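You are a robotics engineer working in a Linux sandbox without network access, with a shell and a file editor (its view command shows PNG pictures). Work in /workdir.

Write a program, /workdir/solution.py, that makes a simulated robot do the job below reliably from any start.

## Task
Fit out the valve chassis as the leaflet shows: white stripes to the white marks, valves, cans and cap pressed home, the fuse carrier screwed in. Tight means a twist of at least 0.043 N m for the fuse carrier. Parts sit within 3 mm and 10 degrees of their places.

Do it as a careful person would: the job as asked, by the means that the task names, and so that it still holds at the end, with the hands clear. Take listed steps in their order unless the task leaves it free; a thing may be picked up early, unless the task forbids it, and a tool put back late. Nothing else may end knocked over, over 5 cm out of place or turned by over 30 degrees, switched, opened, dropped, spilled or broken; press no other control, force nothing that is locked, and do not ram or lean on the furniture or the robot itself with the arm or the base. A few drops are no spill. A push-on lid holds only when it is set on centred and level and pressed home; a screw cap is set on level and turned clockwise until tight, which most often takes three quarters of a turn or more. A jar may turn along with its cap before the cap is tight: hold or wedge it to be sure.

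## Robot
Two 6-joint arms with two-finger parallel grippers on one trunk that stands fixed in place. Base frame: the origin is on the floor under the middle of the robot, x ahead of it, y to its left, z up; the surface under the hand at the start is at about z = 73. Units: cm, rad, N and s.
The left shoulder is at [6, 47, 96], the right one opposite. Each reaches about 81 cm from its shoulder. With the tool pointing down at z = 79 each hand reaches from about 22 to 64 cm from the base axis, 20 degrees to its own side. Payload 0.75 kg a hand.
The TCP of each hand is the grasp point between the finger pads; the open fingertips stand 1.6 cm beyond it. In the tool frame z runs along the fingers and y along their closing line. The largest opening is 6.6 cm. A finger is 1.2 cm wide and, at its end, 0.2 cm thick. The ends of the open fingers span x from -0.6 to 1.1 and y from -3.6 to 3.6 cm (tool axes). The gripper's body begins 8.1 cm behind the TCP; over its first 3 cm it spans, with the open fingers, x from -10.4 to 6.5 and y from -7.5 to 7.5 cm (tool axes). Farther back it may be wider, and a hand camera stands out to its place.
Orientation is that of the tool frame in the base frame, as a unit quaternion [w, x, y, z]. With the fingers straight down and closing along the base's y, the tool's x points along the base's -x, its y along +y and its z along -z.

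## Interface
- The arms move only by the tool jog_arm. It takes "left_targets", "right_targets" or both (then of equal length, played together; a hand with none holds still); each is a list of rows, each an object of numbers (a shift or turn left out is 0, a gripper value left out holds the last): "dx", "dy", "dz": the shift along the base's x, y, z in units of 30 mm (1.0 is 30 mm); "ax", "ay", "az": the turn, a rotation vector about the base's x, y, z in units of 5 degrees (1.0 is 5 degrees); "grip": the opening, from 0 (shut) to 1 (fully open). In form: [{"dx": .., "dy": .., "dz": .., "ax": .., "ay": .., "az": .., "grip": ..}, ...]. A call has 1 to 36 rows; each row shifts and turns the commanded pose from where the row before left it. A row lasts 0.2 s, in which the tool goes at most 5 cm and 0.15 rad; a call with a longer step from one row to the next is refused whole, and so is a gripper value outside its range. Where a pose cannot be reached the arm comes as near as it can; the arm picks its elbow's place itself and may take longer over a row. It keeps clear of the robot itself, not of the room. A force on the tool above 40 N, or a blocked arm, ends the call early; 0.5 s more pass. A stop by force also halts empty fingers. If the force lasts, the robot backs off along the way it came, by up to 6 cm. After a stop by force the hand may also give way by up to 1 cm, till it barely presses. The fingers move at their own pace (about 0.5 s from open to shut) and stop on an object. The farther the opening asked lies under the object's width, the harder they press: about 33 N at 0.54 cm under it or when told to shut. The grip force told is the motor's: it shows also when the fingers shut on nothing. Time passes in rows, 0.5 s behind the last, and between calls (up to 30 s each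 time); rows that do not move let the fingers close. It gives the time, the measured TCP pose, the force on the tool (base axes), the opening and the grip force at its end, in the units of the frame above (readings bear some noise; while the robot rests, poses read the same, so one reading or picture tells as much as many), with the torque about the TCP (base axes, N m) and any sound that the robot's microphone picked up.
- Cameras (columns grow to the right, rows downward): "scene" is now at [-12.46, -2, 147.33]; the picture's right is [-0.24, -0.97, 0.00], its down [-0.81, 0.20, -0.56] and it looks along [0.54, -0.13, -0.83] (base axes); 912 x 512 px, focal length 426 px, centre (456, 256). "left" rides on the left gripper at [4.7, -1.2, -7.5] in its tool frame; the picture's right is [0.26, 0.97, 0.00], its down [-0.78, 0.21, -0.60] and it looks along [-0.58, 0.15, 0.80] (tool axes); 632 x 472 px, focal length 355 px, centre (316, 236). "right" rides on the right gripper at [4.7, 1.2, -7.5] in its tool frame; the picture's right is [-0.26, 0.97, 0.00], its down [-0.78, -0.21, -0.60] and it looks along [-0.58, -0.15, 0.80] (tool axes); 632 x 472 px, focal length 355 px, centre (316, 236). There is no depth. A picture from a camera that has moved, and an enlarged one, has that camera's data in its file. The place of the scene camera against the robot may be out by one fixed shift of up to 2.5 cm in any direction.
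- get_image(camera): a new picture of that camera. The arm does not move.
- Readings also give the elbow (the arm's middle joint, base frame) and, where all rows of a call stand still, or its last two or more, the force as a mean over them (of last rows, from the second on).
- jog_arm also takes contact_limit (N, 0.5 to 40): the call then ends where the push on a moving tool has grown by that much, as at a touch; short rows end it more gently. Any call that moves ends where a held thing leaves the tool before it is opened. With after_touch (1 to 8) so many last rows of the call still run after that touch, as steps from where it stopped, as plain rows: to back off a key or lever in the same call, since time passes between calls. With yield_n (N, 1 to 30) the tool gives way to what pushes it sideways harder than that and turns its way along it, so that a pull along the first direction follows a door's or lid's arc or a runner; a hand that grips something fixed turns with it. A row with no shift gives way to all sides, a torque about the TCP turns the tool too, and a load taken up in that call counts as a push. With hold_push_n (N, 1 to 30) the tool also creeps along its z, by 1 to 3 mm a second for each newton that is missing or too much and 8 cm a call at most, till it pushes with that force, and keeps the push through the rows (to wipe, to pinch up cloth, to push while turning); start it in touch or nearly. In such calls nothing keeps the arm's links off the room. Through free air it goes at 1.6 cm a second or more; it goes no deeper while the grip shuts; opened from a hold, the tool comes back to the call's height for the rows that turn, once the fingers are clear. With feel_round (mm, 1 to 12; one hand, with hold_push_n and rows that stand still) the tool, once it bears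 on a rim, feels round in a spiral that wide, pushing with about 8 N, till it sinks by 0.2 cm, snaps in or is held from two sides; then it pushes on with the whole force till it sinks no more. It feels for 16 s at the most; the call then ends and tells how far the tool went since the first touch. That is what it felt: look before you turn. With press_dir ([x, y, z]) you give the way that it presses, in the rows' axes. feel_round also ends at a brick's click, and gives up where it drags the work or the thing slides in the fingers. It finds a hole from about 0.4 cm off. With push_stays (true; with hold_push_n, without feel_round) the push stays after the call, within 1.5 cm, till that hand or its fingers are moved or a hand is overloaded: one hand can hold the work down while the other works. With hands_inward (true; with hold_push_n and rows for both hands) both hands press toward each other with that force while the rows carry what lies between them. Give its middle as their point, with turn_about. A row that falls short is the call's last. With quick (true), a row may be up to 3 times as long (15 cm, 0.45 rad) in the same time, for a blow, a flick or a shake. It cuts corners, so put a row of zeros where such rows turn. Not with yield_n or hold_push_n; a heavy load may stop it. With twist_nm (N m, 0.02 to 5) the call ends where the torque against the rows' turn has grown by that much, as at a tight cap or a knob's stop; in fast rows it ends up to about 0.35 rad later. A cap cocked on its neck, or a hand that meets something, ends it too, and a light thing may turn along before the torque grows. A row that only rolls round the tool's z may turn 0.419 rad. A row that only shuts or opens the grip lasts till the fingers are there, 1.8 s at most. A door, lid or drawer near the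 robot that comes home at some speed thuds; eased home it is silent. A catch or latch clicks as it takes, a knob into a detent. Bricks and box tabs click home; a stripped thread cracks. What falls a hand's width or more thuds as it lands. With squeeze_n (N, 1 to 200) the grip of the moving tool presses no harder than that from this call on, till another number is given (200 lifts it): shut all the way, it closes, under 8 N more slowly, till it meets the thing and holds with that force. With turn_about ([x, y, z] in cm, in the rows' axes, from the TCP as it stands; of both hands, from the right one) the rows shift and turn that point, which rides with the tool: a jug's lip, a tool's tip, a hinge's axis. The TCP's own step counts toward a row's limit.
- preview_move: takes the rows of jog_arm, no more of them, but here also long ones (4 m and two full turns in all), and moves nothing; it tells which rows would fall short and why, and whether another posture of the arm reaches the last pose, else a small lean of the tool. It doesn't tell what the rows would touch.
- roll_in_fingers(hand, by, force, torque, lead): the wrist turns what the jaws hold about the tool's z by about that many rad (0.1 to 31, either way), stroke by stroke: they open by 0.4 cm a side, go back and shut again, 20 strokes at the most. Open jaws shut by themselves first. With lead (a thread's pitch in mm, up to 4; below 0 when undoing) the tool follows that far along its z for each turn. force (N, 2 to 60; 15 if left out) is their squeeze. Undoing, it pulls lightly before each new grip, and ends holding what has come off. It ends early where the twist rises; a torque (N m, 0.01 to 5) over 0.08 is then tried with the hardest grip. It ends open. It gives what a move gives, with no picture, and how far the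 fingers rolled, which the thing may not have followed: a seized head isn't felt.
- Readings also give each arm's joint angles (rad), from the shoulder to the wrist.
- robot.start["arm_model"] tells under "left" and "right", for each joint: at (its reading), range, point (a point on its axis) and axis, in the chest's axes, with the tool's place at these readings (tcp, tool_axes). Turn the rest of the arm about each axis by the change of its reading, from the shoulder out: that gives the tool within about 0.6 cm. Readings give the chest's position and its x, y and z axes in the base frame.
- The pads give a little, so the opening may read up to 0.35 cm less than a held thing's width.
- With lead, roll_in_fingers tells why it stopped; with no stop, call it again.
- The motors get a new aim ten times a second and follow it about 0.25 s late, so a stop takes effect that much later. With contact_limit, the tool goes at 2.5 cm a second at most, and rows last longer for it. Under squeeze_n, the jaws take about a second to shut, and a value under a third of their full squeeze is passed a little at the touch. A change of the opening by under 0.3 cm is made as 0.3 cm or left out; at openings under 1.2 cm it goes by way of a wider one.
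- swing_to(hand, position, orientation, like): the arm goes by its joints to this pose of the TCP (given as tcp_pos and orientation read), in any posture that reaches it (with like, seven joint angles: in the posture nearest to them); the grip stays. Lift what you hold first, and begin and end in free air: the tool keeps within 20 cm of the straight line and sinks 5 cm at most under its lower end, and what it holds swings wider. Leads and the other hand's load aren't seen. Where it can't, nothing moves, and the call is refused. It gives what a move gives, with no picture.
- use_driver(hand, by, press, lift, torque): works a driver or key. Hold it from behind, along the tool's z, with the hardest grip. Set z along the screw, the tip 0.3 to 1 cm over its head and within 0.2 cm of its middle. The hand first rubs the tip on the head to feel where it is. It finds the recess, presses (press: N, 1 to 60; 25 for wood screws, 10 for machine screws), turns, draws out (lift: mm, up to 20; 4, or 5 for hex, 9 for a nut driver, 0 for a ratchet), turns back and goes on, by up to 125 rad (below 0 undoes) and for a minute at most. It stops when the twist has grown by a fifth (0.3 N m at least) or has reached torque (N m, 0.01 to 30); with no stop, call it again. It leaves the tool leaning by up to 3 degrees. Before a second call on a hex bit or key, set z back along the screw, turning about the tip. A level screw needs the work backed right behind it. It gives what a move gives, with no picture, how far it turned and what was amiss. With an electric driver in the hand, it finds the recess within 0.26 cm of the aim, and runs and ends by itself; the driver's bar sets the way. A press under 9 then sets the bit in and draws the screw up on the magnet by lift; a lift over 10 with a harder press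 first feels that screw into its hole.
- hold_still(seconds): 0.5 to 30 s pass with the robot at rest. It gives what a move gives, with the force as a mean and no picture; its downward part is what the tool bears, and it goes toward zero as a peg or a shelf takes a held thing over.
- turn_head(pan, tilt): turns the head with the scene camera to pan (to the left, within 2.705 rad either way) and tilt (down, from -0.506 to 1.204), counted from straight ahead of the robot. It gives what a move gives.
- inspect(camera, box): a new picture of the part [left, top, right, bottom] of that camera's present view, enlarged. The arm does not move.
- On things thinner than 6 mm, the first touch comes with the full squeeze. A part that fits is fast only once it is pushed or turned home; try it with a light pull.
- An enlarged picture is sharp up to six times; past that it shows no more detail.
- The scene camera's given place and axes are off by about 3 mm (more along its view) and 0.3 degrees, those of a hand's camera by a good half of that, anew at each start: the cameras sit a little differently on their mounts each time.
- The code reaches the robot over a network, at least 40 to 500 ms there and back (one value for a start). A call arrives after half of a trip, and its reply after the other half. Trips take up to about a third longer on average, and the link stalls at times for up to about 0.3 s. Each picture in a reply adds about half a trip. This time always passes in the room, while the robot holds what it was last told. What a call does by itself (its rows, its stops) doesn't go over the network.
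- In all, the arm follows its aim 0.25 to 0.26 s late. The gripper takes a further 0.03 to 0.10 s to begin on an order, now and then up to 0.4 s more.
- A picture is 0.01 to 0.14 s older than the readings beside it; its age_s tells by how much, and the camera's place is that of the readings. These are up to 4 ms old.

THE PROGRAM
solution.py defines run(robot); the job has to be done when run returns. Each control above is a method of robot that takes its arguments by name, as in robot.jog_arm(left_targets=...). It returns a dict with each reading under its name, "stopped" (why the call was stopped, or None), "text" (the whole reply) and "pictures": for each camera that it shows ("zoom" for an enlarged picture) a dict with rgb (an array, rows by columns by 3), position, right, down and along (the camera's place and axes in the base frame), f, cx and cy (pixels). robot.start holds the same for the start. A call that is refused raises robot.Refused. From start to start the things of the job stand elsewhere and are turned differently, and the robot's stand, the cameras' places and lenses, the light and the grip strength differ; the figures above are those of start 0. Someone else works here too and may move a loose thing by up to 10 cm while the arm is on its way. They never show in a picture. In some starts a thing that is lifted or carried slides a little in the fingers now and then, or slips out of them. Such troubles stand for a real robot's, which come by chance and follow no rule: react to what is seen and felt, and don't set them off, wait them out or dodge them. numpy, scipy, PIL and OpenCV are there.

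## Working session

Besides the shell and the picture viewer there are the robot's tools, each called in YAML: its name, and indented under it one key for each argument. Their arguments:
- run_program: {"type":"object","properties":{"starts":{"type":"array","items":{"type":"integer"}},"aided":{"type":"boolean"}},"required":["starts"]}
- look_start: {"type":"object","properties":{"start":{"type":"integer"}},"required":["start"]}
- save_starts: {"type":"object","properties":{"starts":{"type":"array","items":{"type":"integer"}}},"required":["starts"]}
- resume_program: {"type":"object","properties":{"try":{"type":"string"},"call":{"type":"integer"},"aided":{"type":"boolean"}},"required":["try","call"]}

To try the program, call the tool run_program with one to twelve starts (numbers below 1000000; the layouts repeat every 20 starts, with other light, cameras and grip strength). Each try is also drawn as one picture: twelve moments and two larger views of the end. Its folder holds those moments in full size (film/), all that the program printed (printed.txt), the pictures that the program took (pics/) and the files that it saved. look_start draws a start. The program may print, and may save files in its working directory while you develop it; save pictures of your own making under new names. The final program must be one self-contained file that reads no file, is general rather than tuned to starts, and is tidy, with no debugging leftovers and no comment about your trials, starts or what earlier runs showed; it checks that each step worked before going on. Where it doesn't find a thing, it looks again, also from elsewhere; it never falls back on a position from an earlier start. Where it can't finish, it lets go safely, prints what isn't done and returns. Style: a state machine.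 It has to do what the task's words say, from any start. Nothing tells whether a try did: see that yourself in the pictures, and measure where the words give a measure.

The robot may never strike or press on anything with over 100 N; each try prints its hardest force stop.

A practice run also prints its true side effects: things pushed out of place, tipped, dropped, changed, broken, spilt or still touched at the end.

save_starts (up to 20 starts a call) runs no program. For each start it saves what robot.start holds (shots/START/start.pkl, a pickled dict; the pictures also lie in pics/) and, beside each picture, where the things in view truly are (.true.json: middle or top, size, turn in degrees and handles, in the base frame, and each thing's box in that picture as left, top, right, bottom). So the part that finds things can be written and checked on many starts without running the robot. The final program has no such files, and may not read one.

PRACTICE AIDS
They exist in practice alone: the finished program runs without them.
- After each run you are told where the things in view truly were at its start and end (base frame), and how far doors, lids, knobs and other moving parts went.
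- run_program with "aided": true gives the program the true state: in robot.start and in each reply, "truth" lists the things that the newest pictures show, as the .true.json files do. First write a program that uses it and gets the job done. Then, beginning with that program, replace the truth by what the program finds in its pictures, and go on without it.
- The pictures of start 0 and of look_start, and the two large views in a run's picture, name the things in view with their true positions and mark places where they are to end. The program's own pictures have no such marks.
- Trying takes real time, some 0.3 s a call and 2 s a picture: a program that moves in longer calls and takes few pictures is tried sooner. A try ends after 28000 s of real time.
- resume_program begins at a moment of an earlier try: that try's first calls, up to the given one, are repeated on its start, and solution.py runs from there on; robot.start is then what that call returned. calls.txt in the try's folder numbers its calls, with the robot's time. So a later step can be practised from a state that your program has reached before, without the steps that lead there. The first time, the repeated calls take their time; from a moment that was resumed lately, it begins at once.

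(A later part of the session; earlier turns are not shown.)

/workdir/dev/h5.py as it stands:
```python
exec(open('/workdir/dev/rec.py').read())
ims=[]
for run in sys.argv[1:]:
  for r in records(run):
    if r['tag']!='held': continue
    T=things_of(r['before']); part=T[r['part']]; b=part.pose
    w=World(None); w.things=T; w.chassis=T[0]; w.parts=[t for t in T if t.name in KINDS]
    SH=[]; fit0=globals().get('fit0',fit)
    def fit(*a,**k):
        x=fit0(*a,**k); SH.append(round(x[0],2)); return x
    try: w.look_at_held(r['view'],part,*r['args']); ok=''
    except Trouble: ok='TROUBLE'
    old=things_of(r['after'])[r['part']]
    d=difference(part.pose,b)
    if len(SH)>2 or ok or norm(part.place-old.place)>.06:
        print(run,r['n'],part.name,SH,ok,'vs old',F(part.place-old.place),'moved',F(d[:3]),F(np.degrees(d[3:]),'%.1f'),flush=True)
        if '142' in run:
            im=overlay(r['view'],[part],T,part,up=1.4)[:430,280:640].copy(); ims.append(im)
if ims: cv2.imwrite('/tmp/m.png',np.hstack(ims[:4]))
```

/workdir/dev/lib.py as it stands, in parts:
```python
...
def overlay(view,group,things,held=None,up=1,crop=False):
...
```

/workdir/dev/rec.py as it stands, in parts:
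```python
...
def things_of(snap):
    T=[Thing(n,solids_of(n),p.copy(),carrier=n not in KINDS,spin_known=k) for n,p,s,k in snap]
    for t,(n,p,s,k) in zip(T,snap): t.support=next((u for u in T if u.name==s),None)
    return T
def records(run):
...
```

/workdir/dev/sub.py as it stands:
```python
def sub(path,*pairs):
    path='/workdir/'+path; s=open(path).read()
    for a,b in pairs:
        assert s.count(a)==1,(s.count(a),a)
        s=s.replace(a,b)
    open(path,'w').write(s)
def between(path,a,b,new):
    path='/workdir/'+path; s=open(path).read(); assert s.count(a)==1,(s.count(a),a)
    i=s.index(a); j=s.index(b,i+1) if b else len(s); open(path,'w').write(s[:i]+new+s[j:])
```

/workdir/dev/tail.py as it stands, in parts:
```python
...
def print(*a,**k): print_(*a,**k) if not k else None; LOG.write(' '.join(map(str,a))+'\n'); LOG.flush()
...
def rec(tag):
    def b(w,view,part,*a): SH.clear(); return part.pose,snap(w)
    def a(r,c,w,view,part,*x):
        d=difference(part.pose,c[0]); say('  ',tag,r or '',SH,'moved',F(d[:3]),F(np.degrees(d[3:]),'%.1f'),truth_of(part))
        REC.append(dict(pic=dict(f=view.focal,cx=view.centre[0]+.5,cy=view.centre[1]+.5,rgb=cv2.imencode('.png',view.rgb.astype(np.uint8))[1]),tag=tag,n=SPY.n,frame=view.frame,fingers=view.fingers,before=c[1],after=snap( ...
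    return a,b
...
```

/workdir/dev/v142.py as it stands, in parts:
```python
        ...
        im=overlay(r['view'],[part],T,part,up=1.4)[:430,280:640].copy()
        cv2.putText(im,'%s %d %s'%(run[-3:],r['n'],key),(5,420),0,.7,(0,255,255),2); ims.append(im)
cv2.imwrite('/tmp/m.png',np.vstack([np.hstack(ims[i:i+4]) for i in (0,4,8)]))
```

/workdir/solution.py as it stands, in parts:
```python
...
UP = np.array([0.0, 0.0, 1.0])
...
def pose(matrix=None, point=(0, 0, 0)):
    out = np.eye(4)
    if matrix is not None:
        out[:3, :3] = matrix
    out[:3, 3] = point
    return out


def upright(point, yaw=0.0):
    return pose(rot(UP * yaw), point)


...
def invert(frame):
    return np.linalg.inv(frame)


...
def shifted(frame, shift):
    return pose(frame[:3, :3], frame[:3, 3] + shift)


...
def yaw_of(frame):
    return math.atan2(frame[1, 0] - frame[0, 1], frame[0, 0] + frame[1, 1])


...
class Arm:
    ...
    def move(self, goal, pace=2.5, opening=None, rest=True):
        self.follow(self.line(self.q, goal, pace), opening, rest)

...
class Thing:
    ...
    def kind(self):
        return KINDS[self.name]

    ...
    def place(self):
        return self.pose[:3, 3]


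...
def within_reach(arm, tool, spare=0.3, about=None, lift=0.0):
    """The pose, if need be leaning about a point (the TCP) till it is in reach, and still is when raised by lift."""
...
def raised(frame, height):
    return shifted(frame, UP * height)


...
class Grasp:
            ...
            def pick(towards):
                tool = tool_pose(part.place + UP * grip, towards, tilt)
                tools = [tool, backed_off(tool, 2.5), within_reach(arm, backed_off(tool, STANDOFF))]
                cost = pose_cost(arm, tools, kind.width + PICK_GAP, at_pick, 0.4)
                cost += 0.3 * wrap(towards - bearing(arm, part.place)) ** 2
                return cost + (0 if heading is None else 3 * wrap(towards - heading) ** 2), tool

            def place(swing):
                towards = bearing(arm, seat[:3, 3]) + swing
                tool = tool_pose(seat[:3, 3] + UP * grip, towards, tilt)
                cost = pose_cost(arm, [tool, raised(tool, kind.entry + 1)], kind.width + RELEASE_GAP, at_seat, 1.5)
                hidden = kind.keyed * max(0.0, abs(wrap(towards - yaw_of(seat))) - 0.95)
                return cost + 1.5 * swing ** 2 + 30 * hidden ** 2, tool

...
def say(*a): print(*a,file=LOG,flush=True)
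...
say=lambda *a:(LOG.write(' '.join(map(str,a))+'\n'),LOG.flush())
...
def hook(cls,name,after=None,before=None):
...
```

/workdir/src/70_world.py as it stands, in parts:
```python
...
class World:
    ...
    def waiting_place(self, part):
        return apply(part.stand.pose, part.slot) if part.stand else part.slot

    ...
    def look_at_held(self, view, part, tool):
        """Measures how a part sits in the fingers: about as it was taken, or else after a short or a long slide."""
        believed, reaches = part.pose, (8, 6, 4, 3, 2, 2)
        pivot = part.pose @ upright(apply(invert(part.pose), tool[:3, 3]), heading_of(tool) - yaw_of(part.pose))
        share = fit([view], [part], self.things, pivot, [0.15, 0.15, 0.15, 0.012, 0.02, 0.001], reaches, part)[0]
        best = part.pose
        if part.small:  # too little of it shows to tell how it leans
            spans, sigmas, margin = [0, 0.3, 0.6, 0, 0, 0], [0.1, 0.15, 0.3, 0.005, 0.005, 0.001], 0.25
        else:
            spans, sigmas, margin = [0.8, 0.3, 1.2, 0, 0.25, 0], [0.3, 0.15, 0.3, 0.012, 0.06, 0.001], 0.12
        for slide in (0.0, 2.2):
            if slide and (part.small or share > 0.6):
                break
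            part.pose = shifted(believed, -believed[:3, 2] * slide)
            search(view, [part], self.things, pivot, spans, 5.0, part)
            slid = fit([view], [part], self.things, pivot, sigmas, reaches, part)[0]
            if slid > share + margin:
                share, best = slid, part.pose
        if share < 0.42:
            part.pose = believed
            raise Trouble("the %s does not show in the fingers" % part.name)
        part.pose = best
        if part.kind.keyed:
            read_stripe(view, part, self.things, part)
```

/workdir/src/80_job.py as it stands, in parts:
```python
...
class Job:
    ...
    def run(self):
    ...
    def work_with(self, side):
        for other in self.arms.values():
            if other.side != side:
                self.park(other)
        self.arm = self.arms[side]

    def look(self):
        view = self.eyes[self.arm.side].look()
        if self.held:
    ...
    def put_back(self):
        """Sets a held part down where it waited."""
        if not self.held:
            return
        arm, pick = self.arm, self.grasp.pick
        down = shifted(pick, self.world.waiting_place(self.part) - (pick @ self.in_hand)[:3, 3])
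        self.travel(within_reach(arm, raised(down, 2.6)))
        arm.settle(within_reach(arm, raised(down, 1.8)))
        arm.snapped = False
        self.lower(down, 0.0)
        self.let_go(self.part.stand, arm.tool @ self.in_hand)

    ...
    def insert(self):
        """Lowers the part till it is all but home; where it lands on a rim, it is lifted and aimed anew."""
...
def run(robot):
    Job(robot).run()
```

```bash
cd /workdir; python3 - <<'E'
import sys; sys.path.insert(0,'/workdir/dev')
from sub import *
sub('/workdir/src/70_world.py',("            if slid > share + margin:\n","            if slid > max(share + margin, 0.45):\n"),("        if share < 0.42:\n            part.pose = believed","        if share < 0.3:\n            part.pose = believed"))
sub('/workdir/src/80_job.py',("""        arm, pick = self.arm, self.grasp.pick
        down = shifted(pick, self.world.waiting_place(self.part) - (pick @ self.in_hand)[:3, 3])
""","""        arm = self.arm
        down = upright(self.world.waiting_place(self.part), yaw_of(self.grasp.pick @ self.in_hand))
        down = down @ invert(self.in_hand)
"""))
E
cat > dev/slides.py <<'E'
# ======== injected long slides: the part is taken higher up than the program believes
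SLIDE={'capacitor':2.4,'green valve':1.9,'black valve':2.4,'red valve':1.2,'can':1.9,'brown valve':1.7}
def s_before(j):
    s=SLIDE.get(j.part.name,0); s=max(0,s-(j.grasp.pick[2,3]-j.part.place[2]-j.part.kind.grips[0]))
    j.grasp.pick=within_reach(j.arm,raised(j.grasp.pick,s),0.1); return s
def s_after(r,s,j):
    j.in_hand=j.in_hand@pose(point=UP*s); say('FAULT slide %.1f'%s)
    j.arm.move(within_reach(j.arm,raised(j.arm.tool,.5)))
hook(Job,'take',s_after,s_before)
E
cat build.sh; ./build.sh ../dev/slides.py; python3 -c "import ast;ast.parse(open('solution.py').read())"
```

```text
#!/bin/bash
cd /workdir/src; if [ "$1" = final ]; then cat [0-9]*.py > ../solution.py; else cat [0-9]*.py ../dev/tail.py $1 > ../solution.py; fi
python3 -m py_compile ../solution.py
Traceback (most recent call last):
  File "<stdin>", line 3, in <module>
  File "/workdir/dev/sub.py", line 2, in sub
    path='/workdir/'+path; s=open(path).read()
                             ~~~~^^^^^^
FileNotFoundError: [Errno 2] No such file or directory: '/workdir//workdir/src/70_world.py'
```

```bash
cd /workdir; python3 - <<'E'
import sys; sys.path.insert(0,'/workdir/dev')
from sub import *
sub('src/70_world.py',("            if slid > share + margin:\n","            if slid > max(share + margin, 0.45):\n"),("        if share < 0.42:\n            part.pose = believed","        if share < 0.3:\n            part.pose = believed"))
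sub('src/80_job.py',("""        arm, pick = self.arm, self.grasp.pick
        down = shifted(pick, self.world.waiting_place(self.part) - (pick @ self.in_hand)[:3, 3])
""","""        arm = self.arm
        down = upright(self.world.waiting_place(self.part), yaw_of(self.grasp.pick @ self.in_hand))
        down = down @ invert(self.in_hand)
"""))
E
./build.sh ../dev/slides.py; python3 dev/h5.py 035_start142
```

```text
035_start142 184 black valve [0.23, 0.3, 0.63]  vs old [-1.24 0.46 -4.09] moved [-0.09 -0.08 -2.38] [-0.2 -0.5 -0.1]
035_start142 186 black valve [0.27, 0.36, 0.5]  vs old [-1.25 0.34 -3.77] moved [-1.23 0.35 -3.74] [3.3 7.8 -0.2]
035_start142 193 black valve [0.23, 0.36, 0.46]  vs old [-2.65 0.97 -4.90] moved [-1.57 0.48 -3.72] [4.3 10.7 -0.3]
035_start142 195 black valve [0.41, 0.59, 0.33]  vs old [-0.49 0.39 -0.22] moved [-0.77 0.60 1.20] [1.2 -0.5 0.2]
```

run_program:
  starts: [142,161,163,165,167]

```text
start 142: the program ran to its end; ended at 1006 s after 617 calls; force stops 0; side effects: none; picture: runs/036_start142/film.png
truly, at the start (base frame, cm): fuse carrier middle [50.5, -23.6, 75.3], turned 89.0 degrees; black valve middle [57.2, 15.6, 79.2], turned -110.0 degrees; green valve middle [54.5, 21.9, 78.4], turned -50.0 degrees; plug-in capacitor middle [57.0, -23.7, 78.3], turned -56.0 degrees; white top cap middle [53.2, 29.3, 73.8], turned 117.0 degrees; red valve middle [44.2, 16.7, 77.6], turned -70.0 degrees; red valve middle [47.9, 22.4, 77.6], turned -135.0 degrees; red valve middle [50.7, 16.2, 77.6], turned -85.0 degrees; screening can middle [43.7, -29.5, 77.7], turned 89.0 degrees; screening can middle [50.4, -29.6, 77.7], turned 89.0 degrees; screening can middle [57.1, -29.7, 77.7], turned 89.0 degrees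; brown valve middle [44.0, -23.5, 78.1], turned -121.0 degrees; small valve stand middle [50.4, -26.6, 74.2], turned -91.0 degrees; valve chassis middle [52.3, -3.0, 76.7], turned -90.0 degrees; valve stand middle [50.9, 19.1, 74.2], turned -95.0 degrees
truly, at the end (base frame, cm): fuse carrier middle [52.1, -9.6, 78.2], turned 14.0 degrees; black valve middle [56.5, 6.8, 81.8], turned -90.0 degrees; green valve middle [56.5, 0.6, 80.9], turned -87.0 degrees; plug-in capacitor middle [56.5, -5.6, 80.8], turned -89.0 degrees; white top cap middle [56.5, 6.8, 87.1], turned 99.0 degrees; red valve middle [48.3, -5.6, 80.1], turned -90.0 degrees; red valve middle [48.3, 0.6, 80.1], turned -90.0 degrees; red valve middle [48.3, 6.8, 80.1], turned -90.0 degrees; screening can middle [48.3, 6.8, 80.3], turned 104.0 degrees; screening can middle [48.3, 0.6, 80.3], turned 153.0 degrees; screening can middle [48.3, -5.6, 80.3], turned 119.0 degrees; brown valve middle [48.3, -12.2, 80.6], turned -89.0 degrees; scrap tray middle [51.8, 49.0, 74.2], turned -90.0 degrees; new winding middle [47.8, 61.0, 74.7], turned 90.0 degrees; small valve stand middle [50.6, -26.5, 74.2], turned -91.0 degrees; valve stand middle [50.9, 19.1, 74.2], turned -95.0 degrees
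The chassis is fitted out.

start 161: the program ran to its end; ended at 1130 s after 578 calls; force stops 0; side effects: none; picture: runs/036_start161/film.png
truly, at the start (base frame, cm): fuse carrier middle [53.9, -25.8, 75.3], turned 98.0 degrees; black valve middle [55.9, 16.0, 79.2], turned -106.0 degrees; green valve middle [52.7, 22.1, 78.4], turned -46.0 degrees; plug-in capacitor middle [60.3, -24.9, 78.3], turned -47.0 degrees; white top cap middle [52.3, 29.8, 73.8], turned 100.0 degrees; red valve middle [42.9, 16.1, 77.6], turned -66.0 degrees; red valve middle [46.1, 22.1, 77.6], turned -131.0 degrees; red valve middle [49.4, 16.1, 77.6], turned -81.0 degrees; screening can middle [48.0, -32.6, 77.7], turned 98.0 degrees; screening can middle [54.6, -31.7, 77.7], turned 98.0 degrees; screening can middle [61.3, -30.9, 77.7], turned 98.0 degrees; brown valve middle [47.4, -26.6, 78.1], turned -112.0 degrees; small valve stand middle [54.2, -28.8, 74.2], turned -82.0 degrees; valve stand middle [49.4, 19.1, 74.2], turned -91.0 degrees; valve chassis middle [52.3, -3.0, 76.7], turned -90.0 degrees
truly, at the end (base frame, cm): fuse carrier middle [52.1, -9.6, 78.2], turned -33.0 degrees; black valve middle [56.5, 6.8, 81.8], turned -90.0 degrees; green valve middle [56.5, 0.6, 80.9], turned -88.0 degrees; plug-in capacitor middle [56.5, -5.6, 80.8], turned -90.0 degrees; white top cap middle [56.5, 6.8, 87.1], turned 83.0 degrees; red valve middle [48.3, -5.6, 80.1], turned -90.0 degrees; red valve middle [48.3, 0.6, 80.1], turned -90.0 degrees; red valve middle [48.3, 6.8, 80.1], turned -90.0 degrees; screening can middle [48.3, 6.8, 80.3], turned 117.0 degrees; screening can middle [48.3, 0.6, 80.3], turned 153.0 degrees; screening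 can middle [48.3, -5.6, 80.3], turned 121.0 degrees; brown valve middle [48.3, -12.2, 80.6], turned -90.0 degrees; scrap tray middle [51.8, 49.0, 74.2], turned -90.0 degrees; new winding middle [47.8, 61.0, 74.7], turned 90.0 degrees; small valve stand middle [54.3, -28.7, 74.2], turned -83.0 degrees; valve stand middle [49.4, 19.1, 74.2], turned -91.0 degrees
Setback: the black valve is not where it was.
The chassis is fitted out.

start 163: the program ran to its end; ended at 1155 s after 593 calls; force stops 0; side effects: none; picture: runs/036_start163/film.png
truly, at the start (base frame, cm): fuse carrier middle [50.9, -25.3, 75.3], turned 67.0 degrees; black valve middle [63.8, 15.7, 79.2], turned -101.0 degrees; green valve middle [60.3, 21.4, 78.4], turned -41.0 degrees; plug-in capacitor middle [56.9, -27.9, 78.3], turned -78.0 degrees; white top cap middle [60.6, 30.9, 73.8], turned 109.0 degrees; red valve middle [50.9, 14.8, 77.6], turned -61.0 degrees; red valve middle [53.7, 21.0, 77.6], turned -126.0 degrees; red valve middle [57.4, 15.2, 77.6], turned -76.0 degrees; screening can middle [42.4, -28.3, 77.7], turned 67.0 degrees; screening can middle [48.6, -30.9, 77.7], turned 67.0 degrees; screening can middle [54.8, -33.5, 77.7], turned 67.0 degrees; brown valve middle [44.9, -22.8, 78.1], turned -143.0 degrees; valve chassis middle [52.3, -3.0, 76.7], turned -90.0 degrees; valve stand middle [57.2, 18.2, 74.2], turned -86.0 degrees; small valve stand middle [49.7, -28.1, 74.2], turned -113.0 degrees
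truly, at the end (base frame, cm): fuse carrier middle [52.2, -9.6, 78.2], turned -41.0 degrees; black valve middle [56.5, 6.9, 81.8], turned -89.0 degrees; green valve middle [56.6, 0.7, 80.9], turned -85.0 degrees; plug-in capacitor middle [56.6, -5.5, 80.8], turned -89.0 degrees; white top cap middle [56.5, 6.9, 87.1], turned 87.0 degrees; red valve middle [48.4, -5.6, 80.1], turned -91.0 degrees; red valve middle [48.4, 0.6, 80.1], turned -91.0 degrees; red valve middle [48.3, 6.8, 80.1], turned -91.0 degrees; screening can middle [48.3, 6.8, 80.3], turned 123.0 degrees; screening can middle [48.4, 0.6, 80.3], turned 119.0 degrees; screening can middle [48.4, -5.6, 80.3], turned 91.0 degrees; brown valve middle [48.4, -12.2, 80.6], turned -90.0 degrees; scrap tray middle [51.8, 49.0, 74.2], turned -90.0 degrees; small valve stand middle [49.8, -28.1, 74.2], turned -112.0 degrees; new winding middle [47.8, 61.0, 74.7], turned 90.0 degrees; valve stand middle [57.1, 18.2, 74.2], turned -86.0 degrees
The chassis is fitted out.

start 165: the program ran to its end; ended at 986 s after 551 calls; force stops 0; side effects: none; picture: runs/036_start165/film.png
truly, at the start (base frame, cm): fuse carrier middle [47.7, -22.8, 75.3], turned 89.0 degrees; black valve middle [49.9, 18.0, 79.2], turned -101.0 degrees; green valve middle [46.3, 23.8, 78.4], turned -41.0 degrees; plug-in capacitor middle [54.2, -22.9, 78.3], turned -56.0 degrees; white top cap middle [47.7, 32.2, 73.8], turned 59.0 degrees; red valve middle [36.9, 17.2, 77.6], turned -61.0 degrees; red valve middle [39.7, 23.4, 77.6], turned -126.0 degrees; red valve middle [43.4, 17.6, 77.6], turned -76.0 degrees; screening can middle [41.0, -28.8, 77.7], turned 89.0 degrees; screening can middle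 [47.7, -28.8, 77.7], turned 89.0 degrees; screening can middle [54.4, -28.9, 77.7], turned 89.0 degrees; brown valve middle [41.2, -22.8, 78.1], turned -121.0 degrees; small valve stand middle [47.7, -25.8, 74.2], turned -91.0 degrees; valve stand middle [43.2, 20.6, 74.2], turned -86.0 degrees; valve chassis middle [52.3, -3.0, 76.7], turned -90.0 degrees; leaflet middle [73.3, -6.4, 86.3], turned -87.0 degrees
truly, at the end (base frame, cm): fuse carrier middle [52.1, -9.6, 78.2], turned -89.0 degrees; black valve middle [56.5, 6.8, 81.8], turned -92.0 degrees; green valve middle [56.5, 0.6, 80.9], turned -89.0 degrees; plug-in capacitor middle [56.5, -5.6, 80.8], turned -89.0 degrees; white top cap middle [56.5, 6.8, 87.1], turned 40.0 degrees; red valve middle [48.3, -5.6, 80.1], turned -90.0 degrees; red valve middle [48.3, 0.6, 80.1], turned -90.0 degrees; red valve middle [48.3, 6.8, 80.1], turned -90.0 degrees; screening can middle [48.3, 6.8, 80.3], turned 105.0 degrees; screening can middle [48.3, 0.6, 80.3], turned 147.0 degrees; screening can middle [48.3, -5.6, 80.3], turned 116.0 degrees; brown valve middle [48.3, -12.2, 80.6], turned -89.0 degrees; scrap tray middle [51.8, 49.0, 74.2], turned -90.0 degrees; small valve stand middle [47.6, -25.9, 74.2], turned -90.0 degrees; new winding middle [47.8, 61.0, 74.7], turned 90.0 degrees; valve stand middle [43.3, 20.5, 74.2], turned -87.0 degrees
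The chassis is fitted out.

start 167: the program ran to its end; ended at 382 s after 175 calls; force stops 0; side effects: none; picture: runs/036_start167/film.png
truly, at the start (base frame, cm): fuse carrier middle [50.3, -25.9, 75.3], turned 75.0 degrees; black valve middle [57.4, 17.1, 79.2], turned -98.0 degrees; green valve middle [53.5, 22.6, 78.4], turned -38.0 degrees; plug-in capacitor middle [56.6, -27.6, 78.3], turned -70.0 degrees; white top cap middle [57.6, 33.9, 73.8], turned 115.0 degrees; red valve middle [44.5, 15.4, 77.6], turned -58.0 degrees; red valve middle [46.9, 21.8, 77.6], turned -123.0 degrees; red valve middle [51.0, 16.3, 77.6], turned -73.0 degrees; screening can middle [42.3, -30.0, 77.7], turned 75.0 degrees; screening can middle [48.8, -31.7, 77.7], turned 75.0 degrees; screening can middle [55.3, -33.4, 77.7], turned 75.0 degrees; brown valve middle [44.0, -24.3, 78.1], turned -135.0 degrees; small valve stand middle [49.6, -28.8, 74.2], turned -105.0 degrees; valve chassis middle [52.3, -3.0, 76.7], turned -90.0 degrees; valve stand middle [50.6, 19.2, 74.2], turned -83.0 degrees
truly, at the end (base frame, cm): fuse carrier middle [52.1, -9.6, 78.2], turned 49.0 degrees; black valve middle [57.4, 17.1, 79.2], turned -98.0 degrees; green valve middle [53.5, 22.6, 78.4], turned -38.0 degrees; plug-in capacitor middle [52.5, -27.5, 75.2], turned 171.0 degrees; white top cap middle [57.6, 33.9, 73.8], turned 115.0 degrees; red valve middle [44.5, 15.4, 77.6], turned -58.0 degrees; red valve middle [46.9, 21.8, 77.6], turned -123.0 degrees; red valve middle [51.0, 16.3, 77.6], turned -73.0 degrees; screening can middle [42.3, -30.0, 77.7], turned 75.0 degrees; screening can middle [48.8, -31.7, 77.7], turned 75.0 degrees; screening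 can middle [54.6, -34.5, 77.7], turned 87.0 degrees; brown valve middle [44.0, -24.3, 78.1], turned -135.0 degrees; scrap tray middle [51.8, 49.0, 74.2], turned -90.0 degrees; small valve stand middle [49.6, -28.8, 74.2], turned -105.0 degrees; new winding middle [47.8, 61.0, 74.7], turned 90.0 degrees; valve stand middle [50.6, 19.2, 74.2], turned -83.0 degrees
Setback: the capacitor does not show in the fingers.
Setback: the capacitor does not show in the fingers.
Setback: the capacitor does not show in the fingers.
Setback: the capacitor does not show in the fingers.
Setback: the capacitor does not show in the fingers.
Not fitted: capacitor, green valve, black valve, white cap, red valve, red valve, red valve, can, can, can, brown valve.
```

```bash
cd /workdir; grep -A3 FAULT runs/036_*/log.txt | grep -E "FAULT|held|align" | cut -c10-150 | sed 's/.log.txt//' | paste - - - | cut -c1-230 | sed -E 's/start[0-9]+-//g'; grep -B8 -A8 Setback runs/036_start161/log.txt; cd runs/036_start167/pics; ls | tail -22
```

```text
start142:FAULT slide 0.0	align fuse carrier #49 t=107 [51.60 -9.74 82.37] F [1 1 -1] op 2.02	   held  [0.72, 0.65] moved [0.11 0.08 -0.07] [-0.0 0.0 -0.0] 
start142:FAULT slide 2.4	align capacitor #120 t=240 [56.01 -5.39 85.66] F [-3 -1 1] op 2.74	   held  [0.29, 0.36, 0.86] moved [-0.16 -0.30 -2.30] [-2.1 1.7 -1.7] 
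start142:FAULT slide 1.9	align green valve #155 t=298 [55.91 0.16 85.56] F [-4 4 1] op 2.78	   held  [0.3, 0.36, 0.78] moved [-0.15 0.07 -1.84] [0.5 -0.0 -1.5] 
start142:FAULT slide 1.6	align black valve #200 t=366 [55.82 6.70 86.27] F [-2 2 -0] op 2.95	   held  [0.3, 0.44, 0.52] moved [-0.15 0.02 -1.71] [2.1 1.6 -0.6] 
start142:FAULT slide 0.0	align white cap #236 t=424 [55.99 6.78 90.36] F [-4 3 -1] op 1.68	   held  [0.77, 0.77] moved [0.07 -0.08 -0.12] [0.2 0.2 0.0] 
start142:FAULT slide 1.2	align red valve #265 t=470 [48.04 -5.57 84.62] F [-1 1 -0] op 2.4	   held  [0.38, 0.77] moved [0.07 0.00 -1.14] [-1.1 -1.5 -1.8] 
start142:FAULT slide 1.2	align red valve #302 t=528 [47.75 0.63 84.43] F [-1 1 0] op 2.38	   held  [0.39, 0.75] moved [-0.18 0.08 -1.13] [-0.4 0.1 0.3] 
start142:FAULT slide 1.2	align red valve #351 t=604 [47.77 6.60 84.74] F [-0 -1 -0] op 2.38	   held  [0.4, 0.72] moved [-0.12 0.01 -1.08] [-0.7 -0.9 -2.0] 
start142:FAULT slide 0.5	align can #384 t=659 [48.02 6.69 92.20] F [-3 -3 -0] op 3.22	   held  [0.39, 0.94] moved [-0.03 0.11 -0.79] [2.9 -1.0 -0.0] 
start142:FAULT slide 1.9	align can #443 t=751 [49.59 -0.61 91.14] F [2 -2 2] op 3.24	   held  [0.17, 0.3, 0.94] moved [-0.07 -1.00 -1.82] [-6.5 1.5 -0.1] 
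start142:FAULT slide 1.9	align can #515 t=861 [49.61 -7.47 90.76] F [4 -2 0] op 3.26	   held  [0.29, 0.43, 0.89] moved [-0.18 -0.44 -1.92] [-3.1 1.5 -0.1] 
start142:FAULT slide 1.7	align brown valve #583 t=963 [47.94 -12.42 84.94] F [-1 -1 -1] op 2.45	   held  [0.27, 0.74] moved [0.01 -0.03 -1.45] [1.3 -0.9 0.9] 
start161:FAULT slide 0.0	align fuse carrier #51 t=126 [51.44 -9.17 82.93] F [3 2 -0] op 2.04	   held  [0.83, 0.87] moved [0.01 -0.01 -0.07] [-0.0 0.1 -0.0] 
start161:FAULT slide 1.6	align capacitor #119 t=276 [55.29 -4.88 86.05] F [-3 -1 -0] op 2.75	   held  [0.28, 0.82] moved [-0.17 -0.04 -1.56] [-0.7 0.3 -6.2] 
start161:FAULT slide 1.9	align green valve #157 t=350 [55.58 1.12 84.61] F [-0 -0 -2] op 2.79	   held  [0.16, 0.31, 0.52] moved [0.41 -0.41 -2.60] [-1.4 -0.7 7.5] 
start161:FAULT slide 1.6	align black valve #200 t=434 [55.39 6.95 85.91] F [1 -1 -1] op 2.94	   held  [0.21, 0.7] moved [-0.12 0.11 -1.57] [0.7 1.7 -0.2] 
start161:FAULT slide 0.0	align white cap #240 t=508 [55.64 6.95 91.01] F [1 -0 -1] op 1.66	   held  [0.81, 0.8] moved [0.07 -0.01 -0.17] [0.1 0.4 -0.0] 
start161:FAULT slide 1.2	align red valve #271 t=567 [47.19 -5.27 84.54] F [3 -3 -1] op 2.37	   held  [0.29, 0.78] moved [-0.40 0.65 -1.10] [5.2 4.6 0.5] 
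start161:FAULT slide 1.2	align red valve #307 t=634 [47.35 0.99 84.49] F [1 -2 0] op 2.37	   held  [0.32, 0.6] moved [0.11 0.07 -1.05] [-0.9 -0.3 0.3] 
start161:FAULT slide 1.2	align red valve #344 t=701 [47.06 7.43 84.61] F [-1 2 -1] op 2.37	   held  [0.33, 0.65] moved [0.06 0.04 -1.11] [-0.8 0.1 -1.0] 
start161:FAULT slide 0.5	align can #382 t=777 [47.27 7.33 92.12] F [2 3 0] op 3.32	   held  [0.46, 0.91] moved [-0.04 -0.08 -0.49] [-0.3 -0.5 0.0] 
start161:FAULT slide 1.9	align can #422 t=854 [47.28 1.43 91.34] F [-2 -2 -1] op 3.3	   held  [0.25, 0.27, 0.87] moved [-0.06 0.01 -1.86] [-0.0 -0.4 0.0] 
start161:FAULT slide 1.9	align can #483 t=966 [49.10 -6.74 91.28] F [4 -3 3] op 3.28	   held  [0.33, 0.2, 0.91] moved [0.08 -0.02 -1.87] [-1.0 -1.5 -0.0] 
start161:FAULT slide 1.7	align brown valve #543 t=1074 [48.45 -13.00 84.77] F [1 -3 0] op 2.46	   held  [0.31, 0.84] moved [-0.39 -0.42 -1.54] [-3.2 1.9 2.8] 
start163:FAULT slide 0.0	align fuse carrier #50 t=122 [51.54 -9.66 82.84] F [2 1 -0] op 2.02	   held  [0.77, 0.76] moved [0.05 0.02 -0.06] [-0.0 0.0 -0.0] 
start163:FAULT slide 2.4	align capacitor #119 t=276 [56.00 -5.41 86.02] F [-1 -0 4] op 2.74	   held  [0.29, 0.3, 0.83] moved [-0.68 -0.89 -2.24] [-7.4 5.3 -0.3] 
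start163:FAULT slide 1.9	align green valve #159 t=354 [56.29 0.21 85.62] F [-2 1 4] op 2.81	   held  [0.25, 0.37, 0.8] moved [-0.07 -0.01 -1.87] [-0.1 -0.1 -1.1] 
start163:FAULT slide 1.6	align black valve #192 t=415 [56.39 6.42 86.16] F [4 -4 3] op 2.92	   held  [0.31, 0.49, 0.71] moved [0.00 -0.02 -1.70] [0.2 0.2 0.1] 
start163:FAULT slide 0.0	align white cap #229 t=486 [56.11 6.56 91.00] F [-0 -1 -0] op 1.69	   held  [0.76, 0.76] moved [-0.15 -0.11 -0.00] [0.1 0.5 0.0] 
start163:FAULT slide 1.2	align red valve #261 t=547 [48.06 -5.76 84.37] F [2 -1 -1] op 2.38	   held  [0.31, 0.75] moved [0.03 0.02 -1.13] [-1.1 -0.7 0.2] 
start163:FAULT slide 1.2	align red valve #296 t=613 [47.78 0.33 84.45] F [1 -0 -1] op 2.41	   held  [0.36, 0.69] moved [-0.11 0.13 -1.07] [0.4 0.1 0.2] 
start163:FAULT slide 1.2	align red valve #335 t=684 [47.74 6.55 84.49] F [-2 -0 0] op 2.38	   held  [0.34, 0.67] moved [-0.06 0.06 -1.07] [-0.4 -0.6 0.2] 
start163:FAULT slide 0.5	align can #371 t=756 [47.87 6.85 91.97] F [2 2 1] op 3.31	   held  [0.48, 0.9] moved [-0.12 -0.03 -0.45] [0.4 0.9 -0.0] 
start163:FAULT slide 1.9	align can #430 t=867 [48.20 0.40 91.31] F [-2 -1 -1] op 3.24	   held  [0.31, 0.27, 0.83] moved [0.11 -0.18 -1.80] [-1.6 0.5 0.0] 
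start163:FAULT slide 1.9	align can #496 t=987 [49.62 -7.52 91.16] F [2 -4 2] op 3.24	   held  [0.33, 0.52, 0.86] moved [-0.49 -0.48 -1.78] [-3.2 3.9 -0.1] 
start163:FAULT slide 1.7	align brown valve #558 t=1100 [48.23 -12.77 85.26] F [-2 -1 -1] op 2.45	   held  [0.32, 0.67] moved [-0.26 -0.26 -1.51] [-1.0 1.3 1.0] 
start165:FAULT slide 0.0	align fuse carrier #50 t=113 [52.37 -9.46 83.10] F [-0 -0 -0] op 2.02	   held  [0.68, 0.71] moved [-0.02 0.09 -0.08] [0.0 0.0 -0.0] 
start165:FAULT slide 2.4	align capacitor #117 t=257 [56.73 -4.95 86.00] F [3 2 6] op 2.73	   held  [0.3, 0.25, 0.83] moved [-0.34 -0.30 -2.25] [-2.7 2.0 -0.2] 
start165:FAULT slide 1.1	align green valve #153 t=320 [56.77 0.77 85.84] F [-4 2 -1] op 2.78	   held  [0.44, 0.58, 0.56] moved [-0.07 0.10 -1.09] [3.6 2.1 -3.0] 
start165:FAULT slide 1.6	align black valve #182 t=369 [57.78 8.86 85.62] F [-1 6 -0] op 2.89	   held  [0.18, 0.28, 0.5] moved [-1.75 0.79 -2.62] [6.1 13.4 0.4] 
start165:FAULT slide 0.0	align white cap #218 t=431 [56.63 6.53 90.48] F [2 -1 0] op 1.67	   held  [0.77, 0.76] moved [-0.11 -0.10 -0.01] [0.6 0.7 -0.0] 
start165:FAULT slide 1.2	align red valve #245 t=479 [48.59 -5.56 84.85] F [-4 4 -1] op 2.38	   held  [0.27, 0.78] moved [-0.11 -0.04 -1.10] [-0.6 -1.2 -0.9] 
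start165:FAULT slide 1.2	align red valve #277 t=534 [48.49 0.67 84.62] F [-1 0 1] op 2.35	   held  [0.34, 0.72] moved [-0.18 0.11 -1.00] [-0.6 -0.9 0.9] 
start165:FAULT slide 1.2	align red valve #312 t=592 [48.31 6.96 84.66] F [-0 0 -0] op 2.4	   held  [0.37, 0.63] moved [-0.08 -0.04 -1.09] [-0.3 -0.5 -1.9] 
start165:FAULT slide 0.5	align can #347 t=657 [48.24 7.03 92.50] F [0 -1 0] op 3.24	   held  [0.53, 0.93] moved [-0.13 -0.00 -0.44] [0.1 -0.1 -0.0] 
start165:FAULT slide 1.9	align can #410 t=761 [49.05 0.26 91.32] F [-1 -4 1] op 3.27	   held  [0.16, 0.26, 0.86] moved [-0.52 -2.24 -1.47] [-17.8 4.2 -0.2] 
start165:FAULT slide 1.9	align can #456 t=838 [50.07 -7.20 91.40] F [2 -4 2] op 3.27	   held  [0.28, 0.26, 0.87] moved [-0.24 -0.37 -1.88] [-3.4 1.6 -0.1] 
start165:FAULT slide 1.7	align brown valve #520 t=943 [48.63 -12.12 85.06] F [-0 0 -0] op 2.46	   held  [0.26, 0.67] moved [-0.12 -0.09 -1.52] [0.5 -0.0 0.9] 
start167:FAULT slide 0.0	align fuse carrier #48 t=110 [52.71 -9.44 82.94] F [-0 0 0] op 2.02	   held  [0.76, 0.97] moved [-0.05 0.03 -0.12] [-0.0 0.1 -0.0] 
start167:FAULT slide 2.4	align capacitor #121 t=254 [57.27 -5.68 84.97] F [0 1 -1] op 2.75	   held TROUBLE [0.16, 0.27, 0.38] moved [0.00 0.00 0.00] [0.0 0.0 0.0] 
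push_home green valve #169 t=371 [55.71 0.97 84.17] F [-6 6 4] op 2.77
    ! 174 jog_arm  heard: snap
   bear 5 [0.03 -0.07 -0.23] [0 0 19] True
   let_go [0.02 -0.21 0.58] F was [-2 3 1] 
withdraw green valve #178 t=385 [55.84 0.65 84.58] F [-3 2 -1] op 3.78
approach black valve #179 t=388 [56.02 0.27 90.66] F [-8 5 2] op 3.78
   plan 0.99 grip 6.6 h-38 t25 h-23 t25
   close TROUBLE [0.44, 0.26] moved [-0.63 0.37 -0.10] [0.0 -0.0 -0.0] 
Setback: the black valve is not where it was.
recover black valve #181 t=392 [52.40 18.76 88.03] F [2 -1 -0] op 4.47
survey black valve #183 t=397 [52.04 19.09 94.90] F [-0 1 -1] op 4.47
   find chassis 0.96 [51.49 -2.55 76.42] 0
   find leaflet 0.83 [73.02 -9.73 73.00] 0
   find left stand 0.89 [48.49 19.47 73.00] -0
   find right stand 0.83 [53.49 -28.26 73.00] 8
   find white cap 0.76 [51.33 30.29 73.00] -0
   shows black valve [55.65 7.27 76.53] 0.20
156_zoom.json
156_zoom.png
159_right.json
159_right.png
165_scene.json
165_scene.png
166_zoom.json
166_zoom.png
168_right.json
168_right.png
175_scene.json
175_scene.png
176_zoom.json
176_zoom.png
178_right.json
178_right.png
185_scene.json
185_scene.png
186_zoom.json
186_zoom.png
188_right.json
188_right.png
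```

```bash
cd /workdir; grep -A22 "Setback" runs/036_start161/log.txt | tail -14; cat > dev/v1.py <<'E'
exec(open('/workdir/dev/rec.py').read())
ims=[]
for spec in sys.argv[1:]:
  run,*ns=spec.split(':')
  for r in records(run):
    if str(r['n']) not in ns: continue
    for key in ('before','after'):
        T=things_of(r[key]); part=T[r['part']]
        held=part if r['tag']=='held' else None
        g=[part] if held or not part.support else [part.support]+[t for t in T if t.support is part.support]
        im=overlay(r['view'],g,T,held).copy()
        cv2.putText(im,'%s %d %s'%(run[-3:],r['n'],key),(5,460),0,.7,(0,255,255),2); ims.append(im)
cv2.imwrite('/tmp/m.png',np.vstack([np.hstack(ims[i:i+2]) for i in range(0,len(ims),2)]))
E
python3 dev/v1.py 036_start167:122 036_start161:181 036_start165:183
```

```text
   shows black valve [54.98 16.46 74.00] 0.86
approach black valve #188 t=402 [33.56 42.09 97.47] F [-2 -0 -1] op 4.47
   plan 0.05 grip 5.8 h-12 t25 h-39 t25
   close  [0.82, 0.81] moved [0.08 0.07 -0.19] [-0.1 0.0 0.3] 
   plan 0.92 grip 6.6 h-38 t25 h-23 t25
   close  [0.77, 0.71] moved [0.01 -0.03 -0.02] [0.0 0.1 0.7] 
take black valve #192 t=417 [51.82 19.03 87.21] F [-2 1 1] op 4.47
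   settle 1 [0.00 -0.08 -0.04] [0 0 -1]
FAULT slide 1.6
align black valve #200 t=434 [55.39 6.95 85.91] F [1 -1 -1] op 2.94
   held  [0.21, 0.7] moved [-0.12 0.11 -1.57] [0.7 1.7 -0.2] 
   chassis  [0.88] [0.00 0.10 -0.09] 0.1 
   held  [0.69, 0.7] moved [0.01 -0.00 0.00] [-0.0 0.1 -0.1] 
   chassis  [0.88] [-0.00 -0.01 -0.01] -0.0 
```

View /tmp/m.png

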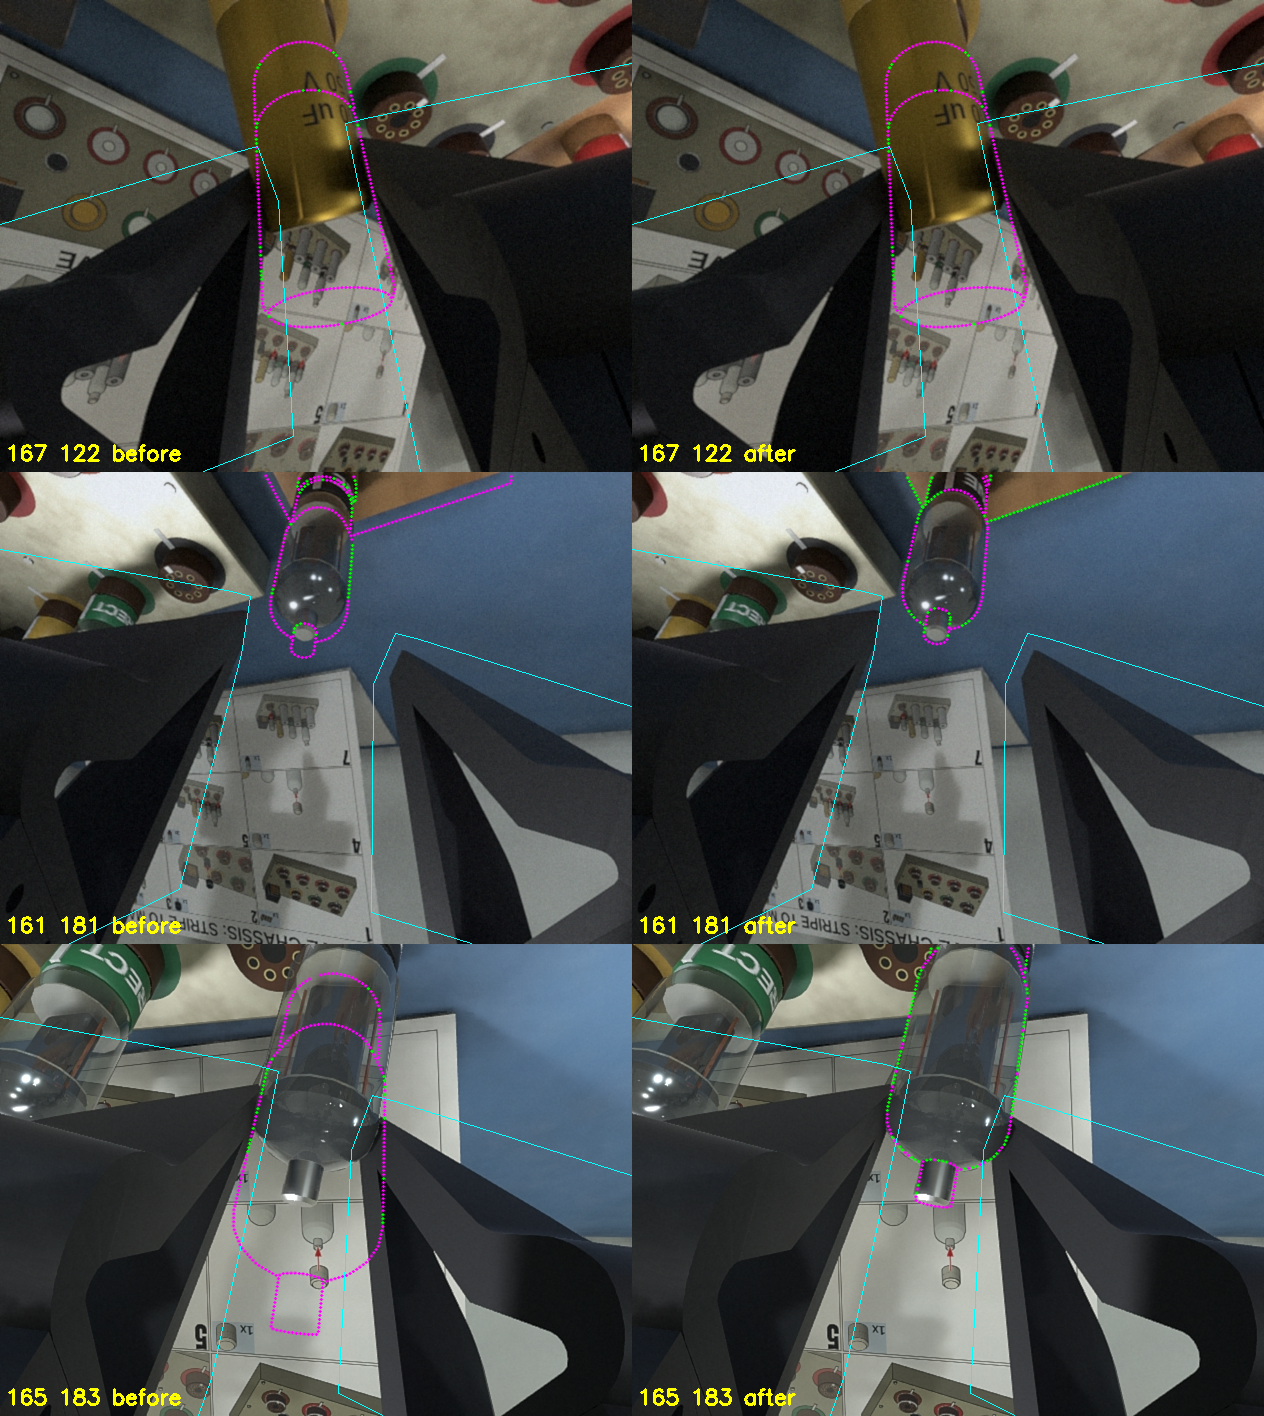

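```bash
cd /workdir; python3 - <<'E'
import glob,re,numpy as np
E=[];O=[]
for f in sorted(glob.glob('/workdir/runs/0[23]*/log.txt')):
    st=None
    for l in open(f):
        m=re.match(r'(\w+) (.*) #',l)
        if m: st=m[1]
        m=re.match(r'\s+settle (\d) \[(.*?)\]',l)
        if m:
            e=np.array(m[2].split(),float)
            if '142' in f: continue
            (E if st=='screw' else O).append((np.hypot(*e[:2]),e[2],int(m[1]),f.split('/')[3],st))
for n,A in (('screw',E),('other',O)):
    a=np.array([x[:3] for x in A]); print(n,len(a),np.percentile(a[:,0],[50,90,99,100]),np.percentile(a[:,1],[0,1,10,50,90,99,100]),np.bincount(a[:,2].astype(int)))
    print(sorted(A,key=lambda x:-abs(x[1]))[:8]); print(sorted(A,key=lambda x:-abs(x[0]))[:8])
E
cat dev/p1.py
```

```text
screw 190 [0.07615773 0.16139946 0.24157136 0.36124784] [-0.79   -0.7066 -0.28   -0.03    0.21    0.6011  0.84  ] [ 0 42 45 24 79]
[(np.float64(0.23706539182259395), np.float64(0.84), 4, '035_start144', 'screw'), (np.float64(0.2193171219946131), np.float64(-0.79), 4, '023_start75', 'screw'), (np.float64(0.2102379604162864), np.float64(-0.76), 4, '035_start153', 'screw'), (np.float64(0.21189620100417092), np.float64(-0.7), 4, '036_start163', 'screw'), (np.float64(0.13453624047073712), np.float64(-0.65), 4, '026_start105', 'screw'), (np.float64(0.08544003745317531), np.float64(-0.63), 4, '023_start68', 'screw'), (np.float64(0.22360679774997896), np.float64(0.61), 4, '023_start68', 'screw'), (np.float64(0.07071067811865477), np.float64(0.6), 4, '023_start68', 'screw')]
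[(np.float64(0.36124783736376886), np.float64(-0.47), 4, '025_start103', 'screw'), (np.float64(0.2780287754891569), np.float64(-0.38), 4, '027_start128', 'screw'), (np.float64(0.23706539182259395), np.float64(0.84), 4, '035_start144', 'screw'), (np.float64(0.22825424421026655), np.float64(-0.44), 4, '035_start146', 'screw'), (np.float64(0.22360679774997896), np.float64(0.61), 4, '023_start68', 'screw'), (np.float64(0.2202271554554524), np.float64(-0.38), 4, '026_start117', 'screw'), (np.float64(0.2195449840010015), np.float64(0.39), 4, '027_start134', 'screw'), (np.float64(0.2193171219946131), np.float64(-0.79), 4, '023_start75', 'screw')]
other 1500 [0.06324555 0.13601471 0.25002389 0.40261644] [-1.44   -0.4701 -0.17   -0.01    0.14    0.4906  0.99  ] [  0 470 263 216 551]
[(np.float64(0.215870331449229), np.float64(-1.44), 4, '026_start117', 'insert'), (np.float64(0.19924858845171275), np.float64(-1.22), 4, '036_start161', 'insert'), (np.float64(0.23853720883753127), np.float64(0.99), 4, '026_start118', 'insert'), (np.float64(0.12806248474865697), np.float64(0.98), 4, '026_start110', 'insert'), (np.float64(0.17204650534085256), np.float64(0.95), 4, '035_start149', 'insert'), (np.float64(0.2863564212655271), np.float64(0.9), 4, '027_start137', 'insert'), (np.float64(0.3047950130825634), np.float64(0.67), 4, '023_start60', 'insert'), (np.float64(0.24), np.float64(0.67), 4, '023_start63', 'take')]
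[(np.float64(0.4026164427839479), np.float64(0.59), 4, '027_start136', 'take'), (np.float64(0.3807886552931954), np.float64(0.21), 4, '023_start68', 'take'), (np.float64(0.38013155617496425), np.float64(0.65), 4, '023_start74', 'take'), (np.float64(0.35510561809129404), np.float64(0.46), 4, '036_start161', 'take'), (np.float64(0.34655446902326914), np.float64(-0.27), 4, '026_start118', 'take'), (np.float64(0.3252691193458119), np.float64(0.63), 4, '025_start103', 'insert'), (np.float64(0.31827660925679097), np.float64(-0.15), 4, '035_start146', 'insert'), (np.float64(0.3047950130825634), np.float64(0.67), 4, '023_start60', 'insert')]
from lib import *
class R: Refused=KeyError
NAMES={'white top cap':'white cap','screening can':'can','plug-in capacitor':'capacitor'}
def world_of(n):
    r=R(); r.start=pickle.load(open(f'/workdir/shots/{n}/start.pkl','rb')); T={t['name']:t for t in json.load(open(f'/workdir/shots/{n}/pics/000_scene.true.json'))['things']}
    j=Job(r); w=j.world; w.chassis.pose=upright([52.3,-3,76.42]); w.leaflet.pose=pose(rot([0,.49,0]),[64,-7,73])
    LS={4:(50,20,-90),16:(55.4,18.4,-93),19:(59,19,-90)}
    for side,nm in (('left','valve stand'),('right','small valve stand')):
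        x,y,a=(*T[nm]['centre'][:2],T[nm]['yaw']) if nm in T else LS[n]
        carry(w.group(w.stands[side]),upright([x,y,73],D(a+90)))
    for p,s in zip(w.parts,[25,-40,10,45,-15,-30,0,35,0,0,0,0]): p.pose=p.pose@upright([0,0,0],D(s)); p.spin_known=True
    w.parts[-1].pose=upright([*T['white top cap']['centre'][:2],73]); w.things=[w.chassis,w.leaflet,*w.stands.values(),*w.parts]
    return j
def deg(t): return 'h%4.0f'%(math.degrees(heading_of(t)))
if __name__=='__main__':
  for n in map(int,sys.argv[2:]):
    j=world_of(n); w=j.world; t0=time.time(); out=[]
    for name,at in STEPS:
        part=min([p for p in w.parts if p.name==name and p.support is not w.chassis],key=lambda p:p.place[0]); arm=j.arms[part.kind.side]; seat=w.chassis.pose@upright([*at,part.kind.seat]); oth=[t for t in w.things if t is not part]
        try: g=plan_grasp(arm,part,seat,w.things)
        except Trouble as e: print(n,e); continue
        c1=Obstacles(oth,part.pose).clearance(gripper_points(part.kind.width+PICK_GAP),[g.pick]); c2=Obstacles(oth,seat).clearance(gripper_points(part.kind.width+RELEASE_GAP),[g.place])
        if g.cost>float(sys.argv[1]): print(n,'%-13s %.2f grip %.1f t%2.0f'%(name,g.cost,g.pick[2,3]-part.place[2],np.degrees(math.acos(-g.pick[2,2]))),deg(g.pick),deg(g.place),'clear %.2f %.2f reach %.1f %.1f'%(c1,c2,spare_reach(arm,g.pick),spare_reach(arm,g.place)))
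        part.pose,part.support=seat,w.chassis
    print(n,'%.0fs'%(time.time()-t0))
```

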